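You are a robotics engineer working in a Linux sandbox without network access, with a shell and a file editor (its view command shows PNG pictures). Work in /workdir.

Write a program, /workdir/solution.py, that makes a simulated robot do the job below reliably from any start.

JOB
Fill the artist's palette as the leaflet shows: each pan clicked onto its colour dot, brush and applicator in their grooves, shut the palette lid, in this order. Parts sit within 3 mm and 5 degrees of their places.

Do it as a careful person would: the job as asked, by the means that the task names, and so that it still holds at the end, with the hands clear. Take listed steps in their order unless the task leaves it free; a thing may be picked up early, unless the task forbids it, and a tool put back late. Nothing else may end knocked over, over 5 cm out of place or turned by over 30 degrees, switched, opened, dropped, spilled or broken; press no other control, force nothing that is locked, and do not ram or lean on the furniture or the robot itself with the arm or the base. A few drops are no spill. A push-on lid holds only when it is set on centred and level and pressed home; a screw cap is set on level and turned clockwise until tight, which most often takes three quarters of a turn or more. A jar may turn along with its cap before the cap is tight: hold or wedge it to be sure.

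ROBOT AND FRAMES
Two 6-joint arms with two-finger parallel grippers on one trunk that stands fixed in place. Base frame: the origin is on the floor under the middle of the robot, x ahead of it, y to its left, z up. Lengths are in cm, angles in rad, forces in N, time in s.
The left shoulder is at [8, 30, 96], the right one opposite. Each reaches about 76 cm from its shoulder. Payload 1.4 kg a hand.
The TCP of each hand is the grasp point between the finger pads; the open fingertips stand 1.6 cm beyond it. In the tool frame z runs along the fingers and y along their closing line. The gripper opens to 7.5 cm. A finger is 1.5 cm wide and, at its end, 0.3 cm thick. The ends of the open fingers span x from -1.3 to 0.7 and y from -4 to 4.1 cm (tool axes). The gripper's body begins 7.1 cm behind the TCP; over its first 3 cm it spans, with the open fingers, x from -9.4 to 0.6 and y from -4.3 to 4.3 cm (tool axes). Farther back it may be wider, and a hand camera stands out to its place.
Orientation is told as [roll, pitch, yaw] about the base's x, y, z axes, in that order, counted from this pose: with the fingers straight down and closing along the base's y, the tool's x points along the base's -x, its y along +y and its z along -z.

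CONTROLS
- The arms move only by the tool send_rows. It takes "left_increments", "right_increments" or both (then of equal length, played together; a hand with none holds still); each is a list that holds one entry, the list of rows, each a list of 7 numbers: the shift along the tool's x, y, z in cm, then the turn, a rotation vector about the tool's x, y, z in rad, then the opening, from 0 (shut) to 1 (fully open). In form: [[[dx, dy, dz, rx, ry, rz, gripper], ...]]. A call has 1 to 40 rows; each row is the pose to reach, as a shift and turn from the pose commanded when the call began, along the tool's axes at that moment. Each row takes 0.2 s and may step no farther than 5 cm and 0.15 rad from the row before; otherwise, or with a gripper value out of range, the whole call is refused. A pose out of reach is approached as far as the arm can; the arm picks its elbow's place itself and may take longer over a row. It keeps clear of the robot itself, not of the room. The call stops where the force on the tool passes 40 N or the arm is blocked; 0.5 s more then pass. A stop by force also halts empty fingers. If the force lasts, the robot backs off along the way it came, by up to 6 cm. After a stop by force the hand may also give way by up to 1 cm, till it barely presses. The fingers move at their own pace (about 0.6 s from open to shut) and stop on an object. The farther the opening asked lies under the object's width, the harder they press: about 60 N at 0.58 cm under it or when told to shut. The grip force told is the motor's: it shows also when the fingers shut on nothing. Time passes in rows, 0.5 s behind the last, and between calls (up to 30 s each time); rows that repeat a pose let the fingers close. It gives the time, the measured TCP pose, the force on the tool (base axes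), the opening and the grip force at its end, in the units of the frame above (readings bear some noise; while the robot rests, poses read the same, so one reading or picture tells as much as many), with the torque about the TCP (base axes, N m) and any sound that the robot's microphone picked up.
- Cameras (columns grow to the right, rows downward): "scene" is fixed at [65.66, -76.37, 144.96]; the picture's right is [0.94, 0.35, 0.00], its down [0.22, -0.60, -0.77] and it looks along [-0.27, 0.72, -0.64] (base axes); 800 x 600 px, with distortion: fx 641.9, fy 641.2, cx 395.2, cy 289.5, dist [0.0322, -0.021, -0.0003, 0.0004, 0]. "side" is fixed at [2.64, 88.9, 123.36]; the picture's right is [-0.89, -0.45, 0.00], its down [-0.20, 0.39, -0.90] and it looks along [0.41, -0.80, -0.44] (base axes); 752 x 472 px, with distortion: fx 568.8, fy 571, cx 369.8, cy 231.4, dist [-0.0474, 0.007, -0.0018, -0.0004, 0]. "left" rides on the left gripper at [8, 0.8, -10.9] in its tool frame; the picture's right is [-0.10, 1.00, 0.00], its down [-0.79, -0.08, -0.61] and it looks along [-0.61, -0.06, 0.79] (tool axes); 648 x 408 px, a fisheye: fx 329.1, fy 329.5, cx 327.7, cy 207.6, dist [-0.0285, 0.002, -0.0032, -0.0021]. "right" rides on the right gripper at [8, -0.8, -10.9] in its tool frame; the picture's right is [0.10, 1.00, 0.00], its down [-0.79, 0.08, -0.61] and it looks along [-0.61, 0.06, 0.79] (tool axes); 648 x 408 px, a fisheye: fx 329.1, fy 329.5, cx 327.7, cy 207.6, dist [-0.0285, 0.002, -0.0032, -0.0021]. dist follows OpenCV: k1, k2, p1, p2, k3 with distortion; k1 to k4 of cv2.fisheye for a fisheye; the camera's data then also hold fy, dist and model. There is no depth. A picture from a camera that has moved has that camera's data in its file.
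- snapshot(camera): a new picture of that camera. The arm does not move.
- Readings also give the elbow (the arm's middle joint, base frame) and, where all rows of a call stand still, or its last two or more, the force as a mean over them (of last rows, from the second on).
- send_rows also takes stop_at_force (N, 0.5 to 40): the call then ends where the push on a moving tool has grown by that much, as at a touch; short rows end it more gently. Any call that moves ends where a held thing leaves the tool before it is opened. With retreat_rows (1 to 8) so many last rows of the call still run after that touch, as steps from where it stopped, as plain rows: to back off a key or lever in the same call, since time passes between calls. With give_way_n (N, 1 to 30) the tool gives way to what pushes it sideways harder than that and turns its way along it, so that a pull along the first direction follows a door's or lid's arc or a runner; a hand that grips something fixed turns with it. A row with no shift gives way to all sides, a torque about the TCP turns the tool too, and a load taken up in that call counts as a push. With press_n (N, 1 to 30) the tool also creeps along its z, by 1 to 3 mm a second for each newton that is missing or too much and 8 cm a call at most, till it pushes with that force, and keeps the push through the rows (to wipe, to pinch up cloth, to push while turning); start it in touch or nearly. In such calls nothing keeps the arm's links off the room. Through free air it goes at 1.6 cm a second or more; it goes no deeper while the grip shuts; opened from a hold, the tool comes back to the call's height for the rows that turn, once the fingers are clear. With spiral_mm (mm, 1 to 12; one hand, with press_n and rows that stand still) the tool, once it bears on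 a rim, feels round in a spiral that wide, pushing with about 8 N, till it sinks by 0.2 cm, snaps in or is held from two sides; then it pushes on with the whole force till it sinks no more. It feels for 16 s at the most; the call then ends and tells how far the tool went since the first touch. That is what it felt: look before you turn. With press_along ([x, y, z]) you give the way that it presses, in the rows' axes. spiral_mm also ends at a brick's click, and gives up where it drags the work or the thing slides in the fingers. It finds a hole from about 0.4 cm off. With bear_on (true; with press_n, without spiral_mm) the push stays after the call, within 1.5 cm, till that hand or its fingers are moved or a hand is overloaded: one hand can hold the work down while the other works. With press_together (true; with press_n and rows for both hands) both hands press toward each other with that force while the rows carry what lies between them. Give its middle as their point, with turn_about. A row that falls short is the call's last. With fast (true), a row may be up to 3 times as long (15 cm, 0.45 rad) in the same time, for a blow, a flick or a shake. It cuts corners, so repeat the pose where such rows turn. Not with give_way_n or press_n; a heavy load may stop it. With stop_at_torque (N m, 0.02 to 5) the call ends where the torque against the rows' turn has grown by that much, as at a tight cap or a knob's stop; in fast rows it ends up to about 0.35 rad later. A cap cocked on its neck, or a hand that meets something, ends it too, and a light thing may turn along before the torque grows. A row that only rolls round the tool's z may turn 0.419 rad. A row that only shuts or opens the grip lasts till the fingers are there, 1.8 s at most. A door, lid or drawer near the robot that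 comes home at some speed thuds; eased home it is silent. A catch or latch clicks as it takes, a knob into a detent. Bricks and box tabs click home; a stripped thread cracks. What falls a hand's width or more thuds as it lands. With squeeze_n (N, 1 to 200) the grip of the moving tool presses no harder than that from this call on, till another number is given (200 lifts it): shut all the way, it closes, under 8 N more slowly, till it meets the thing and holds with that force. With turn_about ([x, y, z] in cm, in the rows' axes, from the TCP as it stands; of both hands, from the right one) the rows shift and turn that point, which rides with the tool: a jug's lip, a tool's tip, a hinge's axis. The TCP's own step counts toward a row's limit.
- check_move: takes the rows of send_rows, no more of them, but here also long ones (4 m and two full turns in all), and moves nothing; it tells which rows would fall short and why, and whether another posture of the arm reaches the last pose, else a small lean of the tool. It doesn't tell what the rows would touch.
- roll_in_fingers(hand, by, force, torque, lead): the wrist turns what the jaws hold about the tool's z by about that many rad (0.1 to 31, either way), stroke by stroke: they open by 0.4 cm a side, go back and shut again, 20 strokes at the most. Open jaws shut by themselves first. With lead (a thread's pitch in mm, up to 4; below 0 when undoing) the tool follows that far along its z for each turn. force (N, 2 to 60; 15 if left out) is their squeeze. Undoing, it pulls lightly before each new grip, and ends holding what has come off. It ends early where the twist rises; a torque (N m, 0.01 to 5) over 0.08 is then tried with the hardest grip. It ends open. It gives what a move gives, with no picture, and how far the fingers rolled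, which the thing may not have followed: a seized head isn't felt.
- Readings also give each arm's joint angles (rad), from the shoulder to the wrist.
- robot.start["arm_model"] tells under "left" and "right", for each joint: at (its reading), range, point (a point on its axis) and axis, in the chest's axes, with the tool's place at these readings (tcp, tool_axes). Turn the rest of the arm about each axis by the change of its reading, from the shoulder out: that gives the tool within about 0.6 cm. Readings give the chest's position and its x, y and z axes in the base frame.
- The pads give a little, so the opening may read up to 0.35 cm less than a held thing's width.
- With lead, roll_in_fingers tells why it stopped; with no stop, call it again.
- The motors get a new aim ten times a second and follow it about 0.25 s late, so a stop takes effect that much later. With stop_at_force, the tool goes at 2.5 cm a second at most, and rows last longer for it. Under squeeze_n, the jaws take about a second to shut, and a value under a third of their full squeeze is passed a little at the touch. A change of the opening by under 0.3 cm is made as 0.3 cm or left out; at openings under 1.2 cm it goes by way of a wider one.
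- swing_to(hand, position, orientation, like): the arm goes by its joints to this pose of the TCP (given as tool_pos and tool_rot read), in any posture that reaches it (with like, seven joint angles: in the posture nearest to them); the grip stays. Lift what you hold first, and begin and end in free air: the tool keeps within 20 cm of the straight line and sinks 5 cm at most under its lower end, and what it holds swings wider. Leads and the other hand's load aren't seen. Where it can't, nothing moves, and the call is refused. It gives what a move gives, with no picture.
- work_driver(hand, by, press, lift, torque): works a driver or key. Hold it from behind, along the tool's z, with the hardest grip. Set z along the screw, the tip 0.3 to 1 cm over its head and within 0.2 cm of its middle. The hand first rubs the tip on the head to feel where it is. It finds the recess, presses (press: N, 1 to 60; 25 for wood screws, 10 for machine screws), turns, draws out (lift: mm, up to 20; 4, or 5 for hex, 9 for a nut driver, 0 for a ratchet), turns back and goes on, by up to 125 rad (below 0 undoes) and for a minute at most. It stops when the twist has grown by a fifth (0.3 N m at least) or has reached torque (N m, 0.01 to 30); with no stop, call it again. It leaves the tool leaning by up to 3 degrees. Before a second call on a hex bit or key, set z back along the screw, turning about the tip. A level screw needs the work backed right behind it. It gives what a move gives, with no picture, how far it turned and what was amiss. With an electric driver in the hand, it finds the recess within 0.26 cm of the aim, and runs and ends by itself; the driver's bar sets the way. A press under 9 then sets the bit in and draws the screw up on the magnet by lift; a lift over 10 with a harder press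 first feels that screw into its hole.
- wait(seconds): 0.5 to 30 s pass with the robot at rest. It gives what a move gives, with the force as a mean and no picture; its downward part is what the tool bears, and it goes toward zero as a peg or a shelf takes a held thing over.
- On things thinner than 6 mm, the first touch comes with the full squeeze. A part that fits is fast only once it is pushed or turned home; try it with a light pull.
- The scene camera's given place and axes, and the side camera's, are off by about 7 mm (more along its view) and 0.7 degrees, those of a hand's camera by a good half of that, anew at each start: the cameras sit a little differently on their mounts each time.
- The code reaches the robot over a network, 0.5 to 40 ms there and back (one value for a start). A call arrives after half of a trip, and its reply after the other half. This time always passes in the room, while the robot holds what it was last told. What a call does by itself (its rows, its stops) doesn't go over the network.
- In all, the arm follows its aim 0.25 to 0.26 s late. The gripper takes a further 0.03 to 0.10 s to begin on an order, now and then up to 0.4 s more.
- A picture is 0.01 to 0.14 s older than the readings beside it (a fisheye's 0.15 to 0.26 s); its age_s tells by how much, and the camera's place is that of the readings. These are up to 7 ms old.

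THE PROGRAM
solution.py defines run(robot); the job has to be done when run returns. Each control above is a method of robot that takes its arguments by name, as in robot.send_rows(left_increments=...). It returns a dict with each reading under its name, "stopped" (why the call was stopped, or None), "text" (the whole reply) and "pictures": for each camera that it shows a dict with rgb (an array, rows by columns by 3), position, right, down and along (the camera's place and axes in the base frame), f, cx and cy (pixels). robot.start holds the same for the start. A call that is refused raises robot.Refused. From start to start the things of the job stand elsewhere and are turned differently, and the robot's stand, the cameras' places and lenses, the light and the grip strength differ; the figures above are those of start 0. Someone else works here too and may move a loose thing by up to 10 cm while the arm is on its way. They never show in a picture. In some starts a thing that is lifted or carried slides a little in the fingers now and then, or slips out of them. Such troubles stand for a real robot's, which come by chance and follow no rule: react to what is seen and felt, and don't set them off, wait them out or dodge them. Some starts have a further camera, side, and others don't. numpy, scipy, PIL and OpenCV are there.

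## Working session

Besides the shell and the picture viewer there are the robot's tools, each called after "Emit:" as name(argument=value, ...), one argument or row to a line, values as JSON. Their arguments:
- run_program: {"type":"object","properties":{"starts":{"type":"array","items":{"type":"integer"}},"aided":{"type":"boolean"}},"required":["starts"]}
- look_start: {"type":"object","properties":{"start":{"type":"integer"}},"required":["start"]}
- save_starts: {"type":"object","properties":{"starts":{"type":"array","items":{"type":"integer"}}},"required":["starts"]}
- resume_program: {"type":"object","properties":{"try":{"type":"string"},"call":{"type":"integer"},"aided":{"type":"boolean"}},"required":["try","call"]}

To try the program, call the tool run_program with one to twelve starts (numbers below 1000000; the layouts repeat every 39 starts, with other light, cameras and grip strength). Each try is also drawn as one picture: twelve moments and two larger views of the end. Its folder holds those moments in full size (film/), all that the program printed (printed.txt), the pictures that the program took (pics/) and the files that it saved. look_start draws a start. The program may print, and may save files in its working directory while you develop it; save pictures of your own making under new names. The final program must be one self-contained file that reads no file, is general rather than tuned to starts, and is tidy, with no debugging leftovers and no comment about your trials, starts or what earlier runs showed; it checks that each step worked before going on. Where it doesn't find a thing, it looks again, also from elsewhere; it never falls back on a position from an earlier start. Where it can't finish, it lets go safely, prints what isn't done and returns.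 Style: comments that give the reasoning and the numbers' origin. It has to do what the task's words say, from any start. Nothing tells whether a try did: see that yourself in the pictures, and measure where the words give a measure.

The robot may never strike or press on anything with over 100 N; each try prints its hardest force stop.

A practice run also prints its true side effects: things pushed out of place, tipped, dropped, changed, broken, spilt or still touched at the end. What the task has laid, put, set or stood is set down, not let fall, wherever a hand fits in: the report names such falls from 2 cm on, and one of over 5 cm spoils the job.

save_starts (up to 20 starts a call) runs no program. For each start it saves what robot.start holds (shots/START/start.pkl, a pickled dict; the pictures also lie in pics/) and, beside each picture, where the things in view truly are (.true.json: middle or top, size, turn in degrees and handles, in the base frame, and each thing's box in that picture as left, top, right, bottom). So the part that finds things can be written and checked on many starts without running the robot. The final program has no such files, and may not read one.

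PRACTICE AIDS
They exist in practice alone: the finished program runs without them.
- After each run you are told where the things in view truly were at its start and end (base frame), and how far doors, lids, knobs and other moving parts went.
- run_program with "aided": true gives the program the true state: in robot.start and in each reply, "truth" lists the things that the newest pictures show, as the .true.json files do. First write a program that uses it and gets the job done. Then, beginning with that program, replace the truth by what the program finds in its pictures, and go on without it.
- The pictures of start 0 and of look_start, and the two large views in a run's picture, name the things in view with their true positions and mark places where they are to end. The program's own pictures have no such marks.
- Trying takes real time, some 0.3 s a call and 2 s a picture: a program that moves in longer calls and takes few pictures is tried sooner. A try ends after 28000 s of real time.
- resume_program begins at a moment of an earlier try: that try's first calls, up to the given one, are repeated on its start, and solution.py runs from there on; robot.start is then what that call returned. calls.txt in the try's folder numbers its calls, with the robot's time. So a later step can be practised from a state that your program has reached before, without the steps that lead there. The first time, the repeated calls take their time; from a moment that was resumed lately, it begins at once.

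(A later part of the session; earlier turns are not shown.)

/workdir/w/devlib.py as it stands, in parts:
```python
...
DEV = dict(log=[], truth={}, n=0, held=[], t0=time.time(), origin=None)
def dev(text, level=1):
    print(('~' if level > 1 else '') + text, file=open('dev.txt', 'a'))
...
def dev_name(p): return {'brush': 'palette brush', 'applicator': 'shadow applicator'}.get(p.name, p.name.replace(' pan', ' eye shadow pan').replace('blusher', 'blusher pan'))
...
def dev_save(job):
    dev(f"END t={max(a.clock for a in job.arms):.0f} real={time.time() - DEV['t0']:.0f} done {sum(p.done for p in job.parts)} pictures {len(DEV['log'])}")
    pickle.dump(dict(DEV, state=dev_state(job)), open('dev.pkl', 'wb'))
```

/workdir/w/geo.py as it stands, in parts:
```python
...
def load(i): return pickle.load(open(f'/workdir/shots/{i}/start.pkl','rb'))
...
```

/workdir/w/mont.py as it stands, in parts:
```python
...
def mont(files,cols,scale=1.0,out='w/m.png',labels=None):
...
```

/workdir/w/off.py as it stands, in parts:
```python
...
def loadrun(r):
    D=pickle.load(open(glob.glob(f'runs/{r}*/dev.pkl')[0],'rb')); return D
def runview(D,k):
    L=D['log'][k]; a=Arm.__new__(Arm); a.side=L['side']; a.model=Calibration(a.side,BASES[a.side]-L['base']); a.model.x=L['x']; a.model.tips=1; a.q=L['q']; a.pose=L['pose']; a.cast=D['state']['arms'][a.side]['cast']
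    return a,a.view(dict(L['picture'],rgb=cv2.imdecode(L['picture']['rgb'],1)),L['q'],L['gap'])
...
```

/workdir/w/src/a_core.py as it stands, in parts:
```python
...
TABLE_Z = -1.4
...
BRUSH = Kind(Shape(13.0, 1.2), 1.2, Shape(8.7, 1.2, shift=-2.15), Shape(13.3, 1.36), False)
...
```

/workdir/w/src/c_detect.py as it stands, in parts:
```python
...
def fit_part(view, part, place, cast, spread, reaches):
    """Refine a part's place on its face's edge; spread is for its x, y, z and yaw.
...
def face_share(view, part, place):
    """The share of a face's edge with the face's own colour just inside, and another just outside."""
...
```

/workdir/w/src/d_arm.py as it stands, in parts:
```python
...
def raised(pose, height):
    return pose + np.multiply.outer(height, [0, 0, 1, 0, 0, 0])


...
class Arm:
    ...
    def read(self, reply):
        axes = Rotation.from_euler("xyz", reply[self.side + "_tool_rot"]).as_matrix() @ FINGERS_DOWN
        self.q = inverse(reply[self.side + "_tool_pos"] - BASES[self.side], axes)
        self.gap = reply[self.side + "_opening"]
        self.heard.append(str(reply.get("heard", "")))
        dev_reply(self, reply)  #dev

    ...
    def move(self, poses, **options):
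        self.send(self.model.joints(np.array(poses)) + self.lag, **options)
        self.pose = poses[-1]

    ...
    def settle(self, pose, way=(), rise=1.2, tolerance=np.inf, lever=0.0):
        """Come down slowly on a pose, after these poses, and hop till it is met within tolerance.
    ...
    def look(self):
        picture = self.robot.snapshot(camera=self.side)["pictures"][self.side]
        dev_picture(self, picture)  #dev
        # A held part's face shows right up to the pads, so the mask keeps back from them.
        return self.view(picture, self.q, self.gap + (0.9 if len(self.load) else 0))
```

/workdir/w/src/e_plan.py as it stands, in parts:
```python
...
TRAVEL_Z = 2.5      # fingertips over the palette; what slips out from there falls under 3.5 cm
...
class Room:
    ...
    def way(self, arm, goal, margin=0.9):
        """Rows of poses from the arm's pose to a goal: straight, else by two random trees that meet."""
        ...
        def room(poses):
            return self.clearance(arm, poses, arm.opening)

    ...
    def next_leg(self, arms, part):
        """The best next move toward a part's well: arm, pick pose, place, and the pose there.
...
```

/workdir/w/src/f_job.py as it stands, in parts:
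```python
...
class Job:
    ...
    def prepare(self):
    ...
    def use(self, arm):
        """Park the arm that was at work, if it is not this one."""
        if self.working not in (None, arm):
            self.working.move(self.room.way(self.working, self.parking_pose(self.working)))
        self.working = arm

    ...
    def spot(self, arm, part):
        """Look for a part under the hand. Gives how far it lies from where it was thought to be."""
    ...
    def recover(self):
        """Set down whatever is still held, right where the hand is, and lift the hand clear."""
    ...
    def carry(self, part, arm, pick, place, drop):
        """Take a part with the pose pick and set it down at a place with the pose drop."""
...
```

```bash
cd /workdir; cat w/devlib.py w/off.py w/build.py w/sub.py; ls runs
```

```text
import pickle, time, traceback
np.set_printoptions(linewidth=200, suppress=True, precision=2)
DEV = dict(log=[], truth={}, n=0, held=[], t0=time.time(), origin=None)
def dev(text, level=1):
    print(('~' if level > 1 else '') + text, file=open('dev.txt', 'a'))
def dev_reply(arm, reply):
    arm.clock = reply['clock']; arm.force = reply[arm.side + '_contact_force']
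    if reply.get('heard') and 'snap' not in str(reply['heard']): dev(f"HEARD {reply['heard']} t={arm.clock}")
    if reply.get('stopped'): dev(f"STOP {reply['text'][:400]}")
def dev_picture(arm, picture):
    DEV['log'].append(dict(side=arm.side, q=arm.q, gap=arm.gap, x=arm.model.x.copy(), base=arm.model.base, pose=arm.pose, t=arm.clock,
                           picture=dict(picture, rgb=cv2.imencode('.png', picture['rgb'])[1])))
    dev(f"  picture {len(DEV['log']) - 1} t={arm.clock:.0f} real={time.time() - DEV['t0']:.0f}", 2)
class DevRobot:
    def __init__(s, r): s.r = r; s.start = r.start; s.note(r.start)
    def note(s, rep):
        for t in rep.get('truth') or []: DEV['truth'][t['name']] = t
        return rep
    def __getattr__(s, k): return lambda **kw: s.note(getattr(s.r, k)(**kw))
def dev_name(p): return {'brush': 'palette brush', 'applicator': 'shadow applicator'}.get(p.name, p.name.replace(' pan', ' eye shadow pan').replace('blusher', 'blusher pan'))
def dev_truth(part, place):
    t = DEV['truth'].get(dev_name(part))
    if t is None or DEV['origin'] is None: return ''
    e = place[:3] + DEV['origin'] + part.kind.height / 2 * UP - t['centre']
    a = '' if part.kind.body.round else f" a{np.degrees(wrap(place[3] - np.radians(t['yaw']), np.pi)):.1f}"
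    return f"[vs truth {e}{a} tilt {t.get('tilt')}]"
def dev_model(arm):
    m = arm.model; x = m.x
    DEV['origin'] = np.r_[np.round(((BASES[arm.side] - m.base)[:2] - [3.25, 4.75]) / 5) * 5 + [3.25, 4.75], 75.4]
    q, p, a, w = (np.array(v) for v in zip(*m.fixes)); pc, ac = m.camera(q); e = p - pc; r = turn_vector(a @ ac.transpose(0, 2, 1))
    tip = e + np.cross(r, m.tool(q)[0] - pc)
    dev(f"model {arm.side} off {np.degrees(x[:6])} base {m.stand()[0] + DEV['origin'] - BASES[arm.side]} lean {np.degrees(x[9:11])} mount {x[11:14]} {np.degrees(x[14:17])} sag {np.degrees(x[17:] + m.USUAL_SAG)}\n   resid tip {tip.std(0)} rot {np.degrees(r.std(0))} tips {(View(m.tips[0], *m.mount()).project(fingertips(7.5)) - m.tips[1]).ravel()}")
def dev_parts(job):
    dev('parts: ' + '; '.join(f"{p.name} {None if p.place is None else p.place[:2].round(1)}" for p in job.parts if not p.done), 2)
    dev('parts off: ' + '; '.join(f"{p.name} {dev_truth(p, p.place)}" for p in job.parts if not p.done and p.place is not None and dev_name(p) in DEV['truth']
        and np.linalg.norm(p.place[:2] + DEV['origin'][:2] - DEV['truth'][dev_name(p)]['centre'][:2]) > .35))
def dev_held(arm, part, expected, place, seen):
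    DEV['held'].append(dict(k=len(DEV['log']) - 1, name=part.name, expected=expected, place=place, seen=seen, cast=arm.cast, truth=DEV['truth'].get(dev_name(part))))
def dev_state(job):
    return dict(parts=[(p.place, p.done) for p in job.parts], leaflet=job.room and job.room.leaflet, lid=job.room and job.room.lid,
                arms={a.side: dict(cast=a.cast, x=a.model and a.model.x, base=a.model and a.model.base, fixes=a.model and a.model.fixes) for a in job.arms})
def dev_save(job):
    dev(f"END t={max(a.clock for a in job.arms):.0f} real={time.time() - DEV['t0']:.0f} done {sum(p.done for p in job.parts)} pictures {len(DEV['log'])}")
    pickle.dump(dict(DEV, state=dev_state(job)), open('dev.pkl', 'wb'))
import sys,pickle,time,os,glob; os.chdir("/workdir"); sys.path.insert(0,"/workdir/w")
for f in sorted(glob.glob('w/src/[a-y]_*.py')): exec(compile(open(f).read(),f,'exec'))
from lidm import org; from mont import *
np.set_printoptions(linewidth=200,suppress=True,precision=2)
T=pickle.load(open('w/T.pkl','rb'))
def tname(p): return {'brush':'palette brush','applicator':'shadow applicator'}.get(p.name,p.name.replace(' pan',' eye shadow pan').replace('blusher','blusher pan'))
def dev(*a): pass
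dev_reply=dev_picture=dev_model=dev_parts=dev_held=dev_truth=dev
class FA:
    def __init__(s,side,o): s.side=side; s.model=Calibration(side,o); s.model.x[10]=np.radians(-1); s.load=np.zeros((0,3)); s.opening=4.2
def world(st):
    o=org(st); parts=[Part(*a) for a in LEAFLET]
    for p in parts:
        t=T[st].get(tname(p))
        if t: p.place=np.r_[np.array(t['centre'][:2])-o[:2],TABLE_Z,np.radians(t['yaw'])]
    return o,parts,Room(o,parts),[FA(n,o) for n in BASES]
import re
LEAF={int(a):(float(x),float(y)) if float(s)>.4 else (15.,-2.) for a,s,x,y in re.findall(r'(\d+):\(([\d.]+) x([\d.]+) a\S+ y([-\d.]+)\)',open('w/leaf.txt').read())}
_w=world
def world(st):
    o,parts,room,arms=_w(st); room.leaflet=leaflet_box(*LEAF[st]); return o,parts,room,arms
def loadrun(r):
    D=pickle.load(open(glob.glob(f'runs/{r}*/dev.pkl')[0],'rb')); return D
def runview(D,k):
    L=D['log'][k]; a=Arm.__new__(Arm); a.side=L['side']; a.model=Calibration(a.side,BASES[a.side]-L['base']); a.model.x=L['x']; a.model.tips=1; a.q=L['q']; a.pose=L['pose']; a.cast=D['state']['arms'][a.side]['cast']
    return a,a.view(dict(L['picture'],rgb=cv2.imdecode(L['picture']['rgb'],1)),L['q'],L['gap'])
def show(v,pts=(),k=2,box=None,mask=True):
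    im=cv2.resize(v.rgb[...,::-1],None,fx=k,fy=k,interpolation=cv2.INTER_CUBIC)
    if mask: cv2.drawContours(im,cv2.findContours(cv2.resize(v.hidden,None,fx=k,fy=k),cv2.RETR_LIST,cv2.CHAIN_APPROX_NONE)[0],-1,(255,120,0),1)
    for P,c in zip(pts,((0,0,255),(0,255,0),(255,0,255))):
        for u in (v.project(P)+.5)*k-.5: cv2.circle(im,tuple(np.round(u*8).astype(int)),8,c,-1,cv2.LINE_AA,3)
    if box: im=im[int(box[1]*k):int(box[3]*k),int(box[0]*k):int(box[2]*k)]
    return im
"""build.py dev [extra.py] | final"""
import sys,glob,re
src=''.join(open(f).read().rstrip('\n')+'\n\n\n' for f in sorted(glob.glob('/workdir/w/src/[a-z]_*.py'))).rstrip('\n')+'\n'
if sys.argv[1]=='dev':
    src+='\n\n'+open('/workdir/w/devlib.py').read()+''.join('\n'+open(f).read() for f in sys.argv[2:])+'\n_run = run\ndef run(robot): _run(DevRobot(robot))\n'
else:
    src=''.join(l for l in src.splitlines(True) if not l.rstrip().endswith('#dev'))
    assert 'dev' not in re.sub(r'deviation','',src)
compile(src,'solution.py','exec'); open('/workdir/solution.py','w').write(src); print(len(src.splitlines()),'lines')
def sub(f,*pairs):
    s=open('/workdir/w/src/'+f).read()
    for a,b in pairs:
        assert a in s,(f,a); s=s.replace(a,b)
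    open('/workdir/w/src/'+f,'w').write(s)
def between(f,a,b,new):
    s=open('/workdir/w/src/'+f).read(); i=s.index(a); j=s.index(b,i+1) if b else len(s)
    open('/workdir/w/src/'+f,'w').write(s[:i]+new+s[j:])
003_start0
004_start0
005_start0
005_start22
005_start9
006_start9
007_start9
008_start9
009_start9
010_start9
011_start9
012_start15
012_start9
```

View /workdir/start0/pics/000_scene.png

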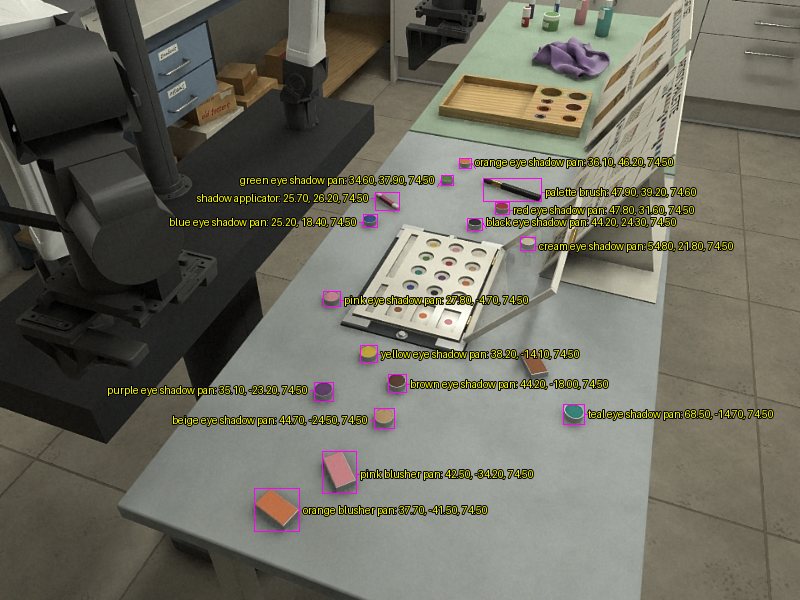

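```bash
cd /workdir; grep -v '^~' runs/012_start15/dev.txt | cut -c1-220 | grep -v '^  cal' | head -70; ls runs/012_start15 runs/012_start9; cat w/mont.py
```

```text
palette score 0.81
origin [54.9  8.9 75.4]
  share 0.16, searching
  share 0.30, searching
model left off [ 0.4   0.61 -0.58 -0.51  1.52 -2.56] base [-0.35  0.21 -0.07] lean [ 0.11 -1.11] mount [ 0.6  -0.07 -0.76] [-0.25 -0.08 -0.19] sag [0.03 0.08 0.41 1.1 ]
   resid tip [0.03 0.04 0.04] rot [0.07 0.07 0.05] tips [-0.1  -0.83 -0.7  -0.74]
  share 0.08, searching
  share 0.17, searching
model right off [ 0.08  0.45  0.36 -0.12  0.13  1.13] base [ 0.09 -0.25 -0.09] lean [ 0.13 -1.27] mount [-0.63  0.    0.74] [-0.03 -0.24 -0.13] sag [0.04 0.02 0.42 1.07]
   resid tip [0.02 0.02 0.04] rot [0.08 0.06 0.08] tips [ 0.27 -0.28 -0.99 -0.35]
leaflet [ 0.72 14.9  -0.18]
search: missing ['red pan', 'black pan', 'brush'] unseen 245
search: missing ['red pan', 'black pan', 'brush'] unseen 191
search: missing ['brush'] unseen 157
search: missing ['brush'] unseen 134
search: missing ['brush'] unseen 123
search: missing ['brush'] unseen 114
search: missing ['brush'] unseen 106
search: missing ['brush'] unseen 102
search: missing ['brush'] unseen 97
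search: missing ['brush'] unseen 93
search: missing ['brush'] unseen 90
search: missing ['brush'] unseen 87
search: missing [] unseen 85
parts off: 
cream pan: left pick [-18.62  22.77  -0.77   0.26  -0.26  -0.  ] to [ 4.2   0.   -0.5  -1.57] drop [ 4.38  0.18  0.13 -2.36 -0.26  0.  ] t=293
  spot fallback share 1.00 tone [-0.34  0.11  0.22]
search: missing ['cream pan'] unseen 39
search: missing [] unseen 25
parts off: cream pan [vs truth [ 18.05 -35.25   1.2 ] tilt 0]; beige pan [vs truth [ 1.88 50.1   0.05] tilt 0]
cream pan: right pick [  0.05 -12.26   0.4    0.52   0.31   0.  ] to [-19.    0.   -1.4   0. ] drop [-18.86   0.25  -0.75   1.05   0.31  -0.  ] t=286
  spot cream pan [  0.68 -11.14  -0.25   0.  ] moved [ 0.88  1.26 -0.    0.  ] [vs truth [ 18.93 -33.99   1.2 ] tilt 0]
cream pan: right pick [  0.92 -11.     0.43   0.52   0.37   0.  ] to [-19.    0.   -1.4   0. ] drop [-18.86   0.24  -0.72   1.05   0.37  -0.  ] t=321
  spot cream pan [ -2.72 -10.94  -0.25   0.  ] moved [-3.4  0.2  0.   0. ] [vs truth [ 15.53 -33.79   1.2 ] tilt 0]
cream pan: right pick [ -2.5  -10.81   0.38   0.52   0.26   0.  ] to [-19.    0.   -1.4   0. ] drop [-18.87   0.22  -0.77   1.05   0.26  -0.  ] t=325
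  spot cream pan [-9.49 -8.06 -0.25  0.  ] moved [-6.77  2.88 -0.    0.  ] [vs truth [  8.76 -30.91   1.2 ] tilt 0]
cream pan: left pick [-9.49 -8.06  0.25 -0.52  0.    0.  ] to [-19.    0.   -1.4   0. ] drop [-19.     0.    -0.9   -0.52   0.    -0.  ] t=312
  spot cream pan [-9.69 -4.66 -0.25  0.  ] moved [-0.2  3.4  0.   0. ] [vs truth [  8.56 -27.51   1.2 ] tilt 0]
cream pan: left pick [-9.69 -4.66  0.25 -0.52  0.    0.  ] to [-19.    0.   -1.4   0. ] drop [-19.     0.    -0.9   -0.52   0.    -0.  ] t=344
  spot cream pan [-9.89 -2.06 -0.25  0.  ] moved [-0.2  2.6  0.   0. ] [vs truth [  8.36 -24.91   1.2 ] tilt 0]
cream pan: left pick [-9.89 -2.06  0.25 -0.52  0.    0.  ] to [-19.    0.   -1.4   0. ] drop [-19.     0.    -0.9   -0.52   0.    -0.  ] t=348
  spot cream pan [-5.84 -5.82 -0.25  0.  ] moved [ 4.06 -3.76  0.    0.  ] [vs truth [ 12.41 -28.67   1.2 ] tilt 0]
cream pan: left pick [-5.79 -5.83  0.28 -0.26  0.05  0.  ] to [-19.    0.   -1.4   0. ] drop [-18.95  -0.03  -0.87  -0.52   0.05  -0.  ] t=352
  spot cream pan [-9.77 -9.65 -0.25  0.  ] moved [-3.94 -3.83 -0.    0.  ] [vs truth [  8.48 -32.5    1.2 ] tilt 0]
cream pan: left pick [-9.73 -9.68  0.28 -0.52  0.05  0.  ] to [-19.    0.   -1.4   0. ] drop [-18.95  -0.03  -0.87  -0.52   0.05  -0.  ] t=357
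  spot fallback share 0.43 tone [0.22 0.07 0.06]
search: missing ['cream pan'] unseen 40
search: missing [] unseen 26
parts off: black pan [vs truth [  3.97 -34.64   1.2 ] tilt 0]
cream pan: left pick [-18.54  22.69  -0.77   0.26  -0.26  -0.  ] to [ 4.2   0.   -0.5  -1.57] drop [ 4.38  0.18  0.13 -2.36 -0.26  0.  ] t=372
  spot fallback share 1.00 tone [-0.39  0.12  0.22]
search: missing ['cream pan'] unseen 40
search: missing [] unseen 26
parts off: 
cream pan: left pick [-18.53  22.73  -0.77   0.26  -0.26  -0.  ] to [ 4.2   0.   -0.5  -1.57] drop [ 4.38  0.18  0.13 -2.36 -0.26  0.  ] t=386
  spot fallback share 1.00 tone [-0.35  0.12  0.21]
search: missing ['cream pan'] unseen 40
search: missing [] unseen 25
parts off: cream pan [vs truth [ 18.05 -35.25   1.2 ] tilt 0]; beige pan [vs truth [ 1.89 50.03  0.05] tilt 0]
cream pan: right pick [  0.05 -12.26   0.4    0.52   0.31   0.  ] to [-19.    0.   -1.4   0. ] drop [-18.86   0.25  -0.75   1.05   0.31  -0.  ] t=336
  spot cream pan [ -2.45 -14.35  -0.25   0.  ] moved [-2.25 -1.95  0.    0.  ] [vs truth [ 15.8 -37.2   1.2] tilt 0]
cream pan: right pick [ -2.31 -14.27   0.33   0.52   0.16   0.  ] to [-19.    0.   -1.4   0. ] drop [-18.92   0.13  -0.82   1.05   0.16  -0.  ] t=414
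  spot cream pan [-6.6  -9.85 -0.25  0.  ] moved [-4.15  4.49  0.    0.  ] [vs truth [ 11.65 -32.7    1.2 ] tilt 0]
cream pan: right pick [-6.5  -9.82  0.3   0.26  0.1   0.  ] to [-19.    0.   -1.4   0. ] drop [-18.95   0.09  -0.85   1.05   0.1   -0.  ] t=418
  spot cream pan [ -6.98 -10.98  -0.25   0.  ] moved [-0.38 -1.13 -0.    0.  ] [vs truth [ 11.27 -33.83   1.2 ] tilt 0]
END t=424 real=235 done 0 pictures 50
runs/012_start15:
calls.txt
dev.pkl
dev.txt
film
film.png
pics
printed.txt
solution.py

runs/012_start9:
calls.txt
dev.pkl
dev.txt
film
film.png
pics
printed.txt
solution.py
import cv2, numpy as np, sys
def mont(files,cols,scale=1.0,out='w/m.png',labels=None):
    ims=[]
    for i,f in enumerate(files):
        im=cv2.imread(f) if isinstance(f,str) else f
        if im is None: im=np.zeros((100,100,3),np.uint8)
        if scale!=1: im=cv2.resize(im,None,fx=scale,fy=scale,interpolation=cv2.INTER_AREA if scale<1 else cv2.INTER_CUBIC)
        im=im.copy()
        if labels: cv2.putText(im,str(labels[i]),(3,16),0,0.55,(0,255,255),1,cv2.LINE_AA)
        ims.append(im)
    h=max(i.shape[0] for i in ims); w=max(i.shape[1] for i in ims)
    rows=(len(ims)+cols-1)//cols
    M=np.zeros((rows*h,cols*w,3),np.uint8)
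    for k,im in enumerate(ims):
        r,c=divmod(k,cols); M[r*h:r*h+im.shape[0],c*w:c*w+im.shape[1]]=im
    cv2.imwrite(out,M)
def plot(series,xl,yl,title='',w=420,h=300):
    im=np.full((h,w,3),255,np.uint8); f=lambda x,y:(int((x-xl[0])/(xl[1]-xl[0])*w),int(h-(y-yl[0])/(yl[1]-yl[0])*h))
    cv2.line(im,f(xl[0],0),f(xl[1],0),(180,180,180)); cv2.line(im,f(0,yl[0]),f(0,yl[1]),(180,180,180))
    C=[(0,0,220),(0,160,0),(220,0,0),(0,160,220),(200,0,200),(160,160,0),(0,0,0)]
    for k,(x,y) in enumerate(series):
        for a,b in zip(x,y):
            if np.isfinite(a+b): cv2.circle(im,f(a,np.clip(b,*yl)),2,C[k%7],-1)
    cv2.putText(im,f'{title} x{xl} y{yl}',(3,14),0,.45,(0,0,0),1,cv2.LINE_AA); cv2.rectangle(im,(0,0),(w-1,h-1),(0,0,0)); return im
```

```bash
cd /workdir; cat > w/q1.py <<'E'
from off import *
D=loadrun('012_start15'); print(len(D['log']))
ks=[33,34,36,37,43,44]
mont([runview(D,k)[1].rgb[...,::-1] for k in ks],3,labels=ks)
D=loadrun('012_start9'); print(len(D['log']))
E
python w/q1.py; grep -v '^~' runs/012_start9/dev.txt | cut -c1-200 | grep -v '^  cal' | tail -n +8 | head -70
```

```text
50
91
model right off [-0.26  0.15 -0.31 -2.71 -0.34 -0.62] base [-1.27 -0.01  0.09] lean [-0.04 -0.55] mount [ 0.31  0.02 -0.49] [-0.19 -0.21 -0.2 ] sag [0.03 0.05 0.58 1.68]
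   resid tip [0.04 0.03 0.06] rot [0.08 0.12 0.05] tips [-0.15 -0.63 -0.48 -0.69]
leaflet [ 0.64 14.9  -2.59]
search: missing [] unseen 167
parts off: 
cream pan: left pick [-12.     9.9   -0.9   -0.52   0.    -0.  ] to [ 4.2   0.   -0.5  -1.57] drop [ 4.2   0.    0.   -1.05  0.    0.  ] t=84
  spot cream pan [-11.8   9.9  -1.4  -0. ] moved [0.19 0.01 0.   0.  ] [vs truth [ 0.15 -0.05  0.05] tilt 0]
  gripped gap 2.45 miss [-0.08  0.   -0.08]
  align 0 err [ 0.04 -0.02 -0.22 -0.  ] share 0.67 inhand [ 0.05 -0.   -0.02  0.  ] model [-0.04  0.04  0.05  0.  ] [vs truth [-0.09 -0.03 -0.03] tilt 0]
  lowered by [ 0.08 -0.   -0.97] of 1.02 heard  F [-0.8, 0.0, 2.9]
  released: err [0.01 0.04 0.   0.  ] share 0.90 [vs truth [-0.04 -0.01 -0.05] tilt 0]
  push 16 heard ['snap'] at [-0.04  0.05  1.13] moved [-0.03  0.01 -0.08]
beige pan: right pick [  8.96 -31.32  -0.83  -0.26  -0.16  -0.  ] to [ 4.2  -4.2  -0.5  -1.57] drop [ 4.35 -4.24  0.08  2.88 -0.16  0.  ] t=175
  spot fallback share 1.00 tone [-0.35  0.24  0.26]
  spot beige pan [  9.09 -31.4   -1.41   0.  ] moved [-0.02 -0.04 -0.    0.  ] [vs truth [-0.16 -0.05  0.04] tilt 0]
  gripped gap 2.46 miss [-0.14 -0.   -0.26]
  align 0 err [-0.12  0.07  0.03 -0.  ] share 0.63 inhand [-0.07  0.   -0.04  0.  ] model [ 0.02 -0.03 -0.01 -0.  ] [vs truth [ 0.07 -0.02  0.22] tilt 1]
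  align 1 err [ 0.1   0.1   0.17 -0.  ] share 0.70 inhand [ 0.   -0.01 -0.04  0.  ] model [ 0.02 -0.02  0.01 -0.  ] [vs truth [ 0.05 -0.05  0.18] tilt 1]
  align 2 err [-0.02  0.05  0.04 -0.  ] share 0.73 inhand [ 0.03  0.02 -0.05  0.  ] model [ 0.04 -0.03  0.   -0.  ] [vs truth [-0.03 -0.1   0.11] tilt 1]
  lowered by [-0.01  0.03 -0.53] of 0.76 heard  F [2.9, 3.8, 2.6]
  released: err [-0.03  0.02  0.    0.  ] share 0.87 [vs truth [-0.08 -0.03 -0.05] tilt 0]
  push 16 heard ['snap'] at [ 0.26 -0.08  1.36] moved [ 0.    0.   -0.15]
orange pan: right pick [  9.09 -31.4   -0.9    0.26   0.    -0.  ] to [ 4.2  -8.4  -0.5  -1.57] drop [ 4.2  -8.4   0.   -1.05  0.    0.  ] t=287
  spot fallback share 0.43 tone [-0.01  0.    0.  ]
search: missing ['orange pan'] unseen 43
search: missing [] unseen 27
parts off: orange pan [vs truth [  8.71 -34.12   0.05] tilt 0]; black pan [vs truth [  2.6  -43.76   1.2 ] tilt 0]; teal pan [vs truth [-0.42 -0.03  0.05] tilt 0]
orange pan: right pick [ -9.24 -31.72  -0.87   1.57  -0.05  -0.  ] to [ 4.2  -8.4  -0.5  -1.57] drop [ 4.17 -8.35  0.03 -1.05 -0.05  0.  ] t=308
  spot orange pan [ -9.99 -29.66  -1.4   -0.  ] moved [-0.74  2.02 -0.    0.  ] [vs truth [  7.96 -32.11   0.05] tilt 0]
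orange pan: left pick [ -9.94 -29.75  -0.85  -1.05   0.1   -0.  ] to [ 4.2  -8.4  -0.5  -1.57] drop [ 4.27 -8.47  0.05 -0.79  0.1   0.  ] t=218
  spot orange pan [-10.04 -29.63  -1.4   -0.  ] moved [-0.05  0.03  0.    0.  ] [vs truth [  7.91 -32.08   0.05] tilt 0]
  gripped gap 2.65 miss [-0.12  0.   -0.29]
  align 0 err [ 0.16 -0.08  0.03 -0.  ] share 0.17 inhand [0. 0. 0. 0.] model [-0.04  0.03  0.03  0.  ] [vs truth [ 21.99 -10.77   1.72] tilt 0]
  align 1 err [ 0.14 -0.15  0.06 -0.  ] share 0.17 inhand [0. 0. 0. 0.] model [-0.04  0.    0.05 -0.  ] [vs truth [ 22.01 -10.7    1.69] tilt 0]
  align 2 err [-0.19  0.04 -0.09 -0.  ] share 0.23 inhand [0. 0. 0. 0.] model [-0.03  0.07  0.05  0.  ] [vs truth [ 22.34 -10.89   1.84] tilt 0]
  align 3 err [ 0.25  0.01 -0.14 -0.  ] share 0.23 inhand [0. 0. 0. 0.] model [-0.11 -0.01  0.1  -0.  ] [vs truth [ 21.9  -10.86   1.89] tilt 0]
  align 4 err [ 0.27 -0.2  -0.04 -0.  ] share 0.20 inhand [0. 0. 0. 0.] model [-0.16 -0.03  0.09 -0.  ] [vs truth [ 21.88 -10.65   1.79] tilt 0]
  lowered by [ 0.   -0.05 -0.16] of 0.84 heard  F [0.2, -1.1, 5.8]
  released: err [-0.05 -0.01  0.   -0.  ] share 0.70 [vs truth [ 22.1  -10.86   1.05] tilt 0]
  push 16 heard [''] at [ 0.09 -0.02  1.52] moved [-0.01  0.    0.01]
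  push 23 heard [''] at [ 0.09 -0.02  1.52] moved [-0.01 -0.03 -0.04]
  push 30 heard [''] at [ 0.09 -0.02  1.52] moved [ 0.01  0.   -0.03]
SETBACK orange pan: it did not click
orange pan: left pick [ 4.09 -8.21  0.35 -1.31 -0.21  0.  ] to [-19.  -10.   -1.4   0. ] drop [-19.18  -9.9   -0.8   -0.52  -0.21  -0.  ] t=457
  spot fallback share 0.70 tone [-0.48  0.36  0.27]
  spot orange pan [ 4.08 -8.34 -0.25 -1.57] moved [-0.07  0.06  0.    0.  ] [vs truth [ 22.03 -10.79   1.2 ] tilt 0]
  gripped gap 2.63 miss [-0.03 -0.   -0.23]
orange pan: right pick [-19.18 -10.1   -0.8    0.52  -0.21  -0.  ] to [ 4.2  -8.4  -0.5  -1.57] drop [ 4.38 -8.5   0.1   2.62 -0.21  0.  ] t=324
  spot fallback share 0.60 tone [-0.85  0.44  0.36]
  spot orange pan [-18.47 -10.34  -1.4    0.  ] moved [ 0.53 -0.34  0.    0.  ] [vs truth [ -0.52 -12.79   0.05] tilt 0]
SETBACK orange pan: the fingers are 0.0 cm apart, not 2.6
orange pan: right pick [-18.6  -10.42  -0.82   0.52  -0.16  -0.  ] to [ 4.2  -8.4  -0.5  -1.57] drop [ 4.33 -8.48  0.08  2.62 -0.16  0.  ] t=526
  spot fallback share 0.43 tone [-0.05  0.01 -0.01]
search: missing ['orange pan'] unseen 41
search: missing [] unseen 24
parts off: orange pan [vs truth [-0.35 -0.23  0.05] tilt 0]; brown pan [vs truth [-18.61   8.87   0.05] tilt 0]; black pan [vs truth [ -4.08 -43.68   1.2 ] tilt 0]; teal pan [vs truth [-0.33 -0.2   0.
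orange pan: left pick [-18.43   2.29  -0.82  -0.52  -0.16  -0.  ] to [ 4.2  -8.4  -0.5  -1.57] drop [ 4.16 -8.25  0.08 -1.31 -0.16  0.  ] t=494
  spot orange pan [-17.97   2.25  -1.41   0.  ] moved [ 0.33  0.03 -0.    0.  ] [vs truth [-0.02 -0.2   0.04] tilt 0]
  gripped gap 2.46 miss [-0.13 -0.   -0.07]
  align 0 err [-0.04  0.15  0.02  0.  ] share 0.87 inhand [ 0.04  0.01 -0.02  0.  ] model [-0.08 -0.    0.03 -0.  ] [vs truth [-0.11 -0.    0.03] tilt 1]
  align 1 err [-0.05  0.08  0.04 -0.  ] share 0.97 inhand [ 0.01 -0.   -0.03  0.  ] model [-0.06 -0.01  0.   -0.  ] [vs truth [-0.1  -0.03 -0.09] tilt 0]
  align 2 err [ 0.05 -0.    0.04  0.  ] share 0.93 inhand [ 0.01  0.   -0.03  0.  ] model [-0.04 -0.01  0.04 -0.  ] [vs truth [-0.1  -0.05 -0.09] tilt 0]
  lowered by [-0.04  0.07 -0.38] of 0.76 heard  F [-2.3, 1.2, 1.8]
  released: err [-0.01  0.01  0.    0.  ] share 0.87 [vs truth [-0.16 -0.04 -0.05] tilt 0]
  push 16 heard ['snap'] at [-0.01  0.25  1.24] moved [-0.02 -0.08 -0.06]
brown pan: right pick [ -9.11 -31.66  -0.87   0.52   0.05  -0.  ] to [  4.2  -12.6   -0.5   -1.57] drop [  4.21 -12.55   0.03   1.31   0.05   0.  ] t=543
  spot fallback share 0.27 tone [-0.07 -0.   -0.  ]
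search: missing [] unseen 41
parts off: pink pan [vs truth [-9.61 -8.08  0.05] tilt 0]; black pan [vs truth [ -4.08 -43.68   1.2 ] tilt 0]
brown pan: right pick [  9.49 -40.46  -0.87   0.     0.05  -0.  ] to [  4.2  -12.6   -0.5   -1.57] drop [  4.21 -12.55   0.03   1.31   0.05   0.  ] t=623
```

View /workdir/w/m.png

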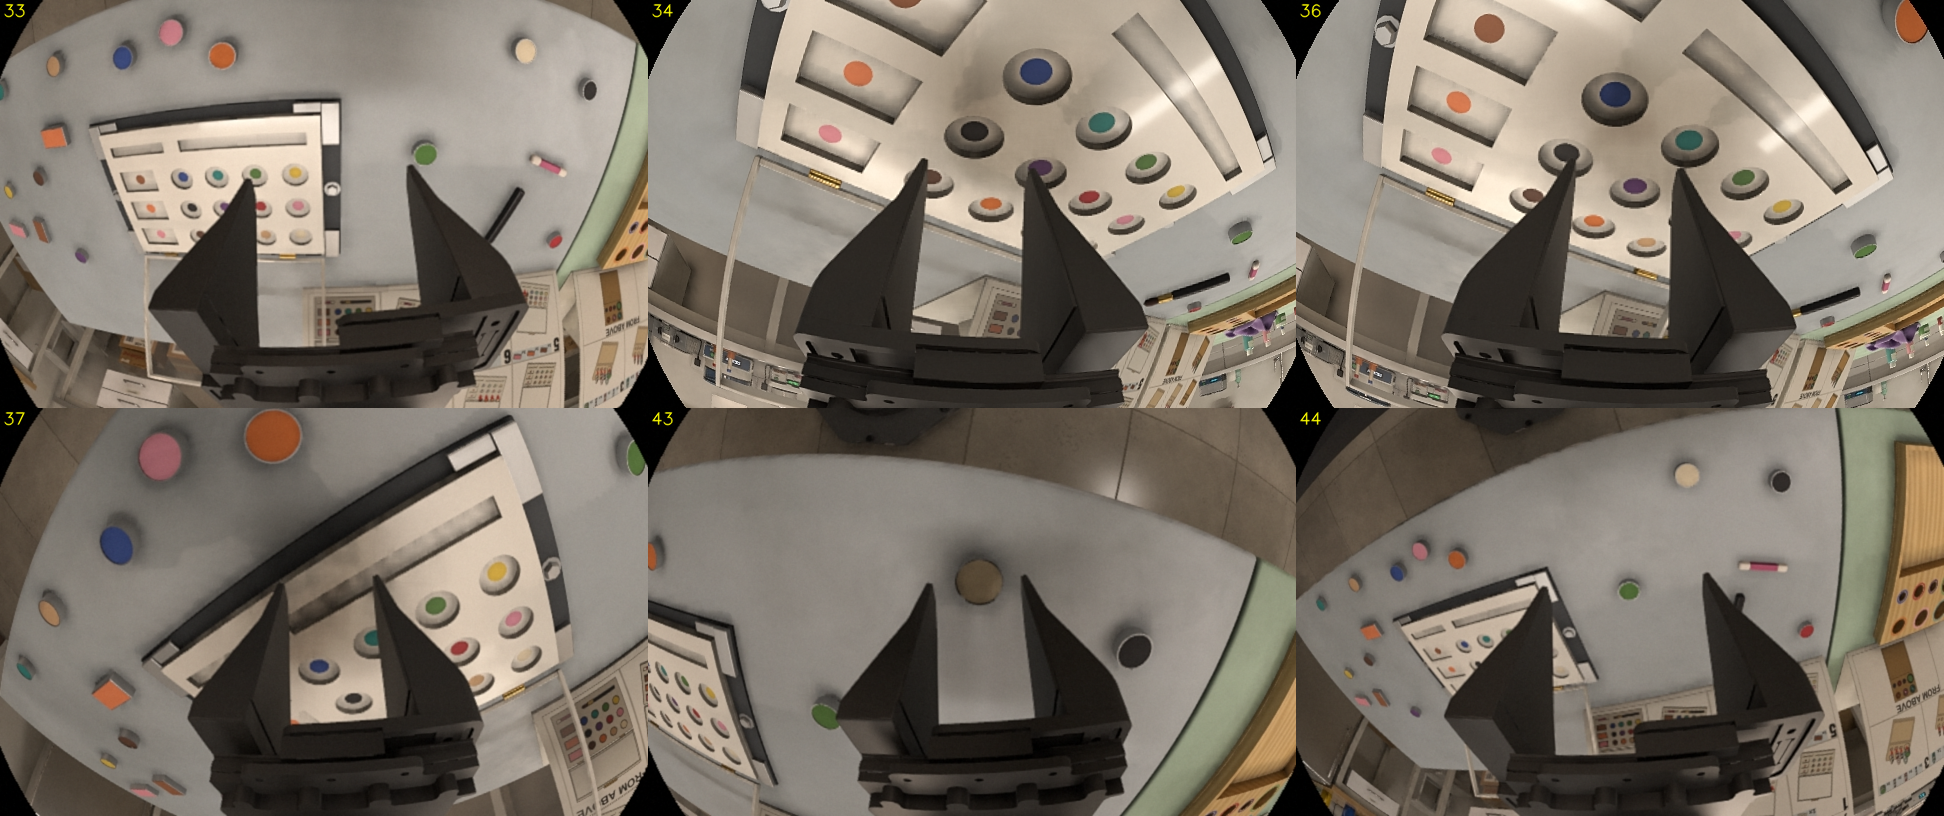

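```bash
cd /workdir; python - <<'E'
s=open('w/devlib.py').read()
s=s.replace("pose=arm.pose, t=arm.clock,\n","pose=arm.pose, t=arm.clock, load=len(arm.load),\n                           parts=[(None if p.place is None else p.place.copy(), p.done) for p in DEVJOB[0].parts] if DEVJOB else None,\n                           truth={k: (t['centre'], t['yaw'], t.get('tilt')) for k, t in DEV['truth'].items()},\n")
s=s.replace("def dev(text, level=1):","DEVJOB = []\ndef dev(text, level=1):")
s+='''_init = Job.__init__
def _newinit(self, robot): _init(self, robot); DEVJOB[:] = [self]
Job.__init__ = _newinit
def dev_true_place(part):
    t = DEV['truth'].get(dev_name(part))
    return None if t is None else np.r_[np.array(t['centre'][:2]) - DEV['origin'][:2], TABLE_Z, np.radians(t['yaw'])]
'''
open('w/devlib.py','w').write(s)
E
cat > w/e2.py <<'E'
def _spot(self, arm, part):
    view = arm.look(); DEV['log'][-1]['hover'] = part.name
    before = part.place
    place, share = fit_part(view, part, before, arm.cast, (0.4, 0.4, 0.03, 0.08), (10, 6, 3, 2))
    dev(f"  hover {part.name} moved {place - before} share {share:.2f} {face_share(view, part, place):.2f}")
    if share > .4: part.place = place
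    return 0
Job.spot = _spot
def run(robot):
    job = Job(robot)
    try:
        job.prepare()
        for part in job.parts:
            t = dev_true_place(part)
            if t is not None:
                if part.kind is BRUSH and part.place is not None: dev(f"brush yaw seen {np.degrees(part.place[3]):.0f} truth {np.degrees(t[3]):.0f}")
                part.place = t
        for part in job.parts:
            if part.place is None: continue
            leg = job.room.next_leg(job.arms, part)
            if leg is None: dev(f"no leg {part.name}"); continue
            arm, pick = leg[:2]
            if part.name in ('brown blusher', 'brush', 'applicator'):
                for _ in range(2):
                    try:
                        job.carry(part, *leg)
                    except Setback as s:
                        dev(f"SETBACK {s}"); job.recover(); break
                    if part.done: break
                    leg = job.room.next_leg(job.arms, part)
                    if leg is None: break
                continue
            try:
                job.use(arm); arm.opening = part.kind.body.width + 1.6
                above = raised(pick, TRAVEL_Z - pick[2])
                arm.settle(raised(above, -1.2), job.room.way(arm, above))
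                job.spot(arm, part)
                arm.move([above])
            except Setback as s:
                dev(f"SETBACK {s}"); job.recover()
        job.working.look()
        job.use(None)
    except Exception:
        dev(traceback.format_exc())
    finally:
        dev_save(job)
E
python w/build.py dev w/e2.py; python - <<'E'
import pickle
T=pickle.load(open('/workdir/w/T.pkl','rb')); print(T[0]['palette brush'])
E
```

```text
1631 lines
{'name': 'palette brush', 'centre': [47.9, 39.2, 74.6], 'size': [13.0, 1.2, 1.2], 'yaw': 166.0, 'tilt': 0, 'foot_top_z': [74.0, 75.2], 'box': [389, 140, 422, 219]}
```

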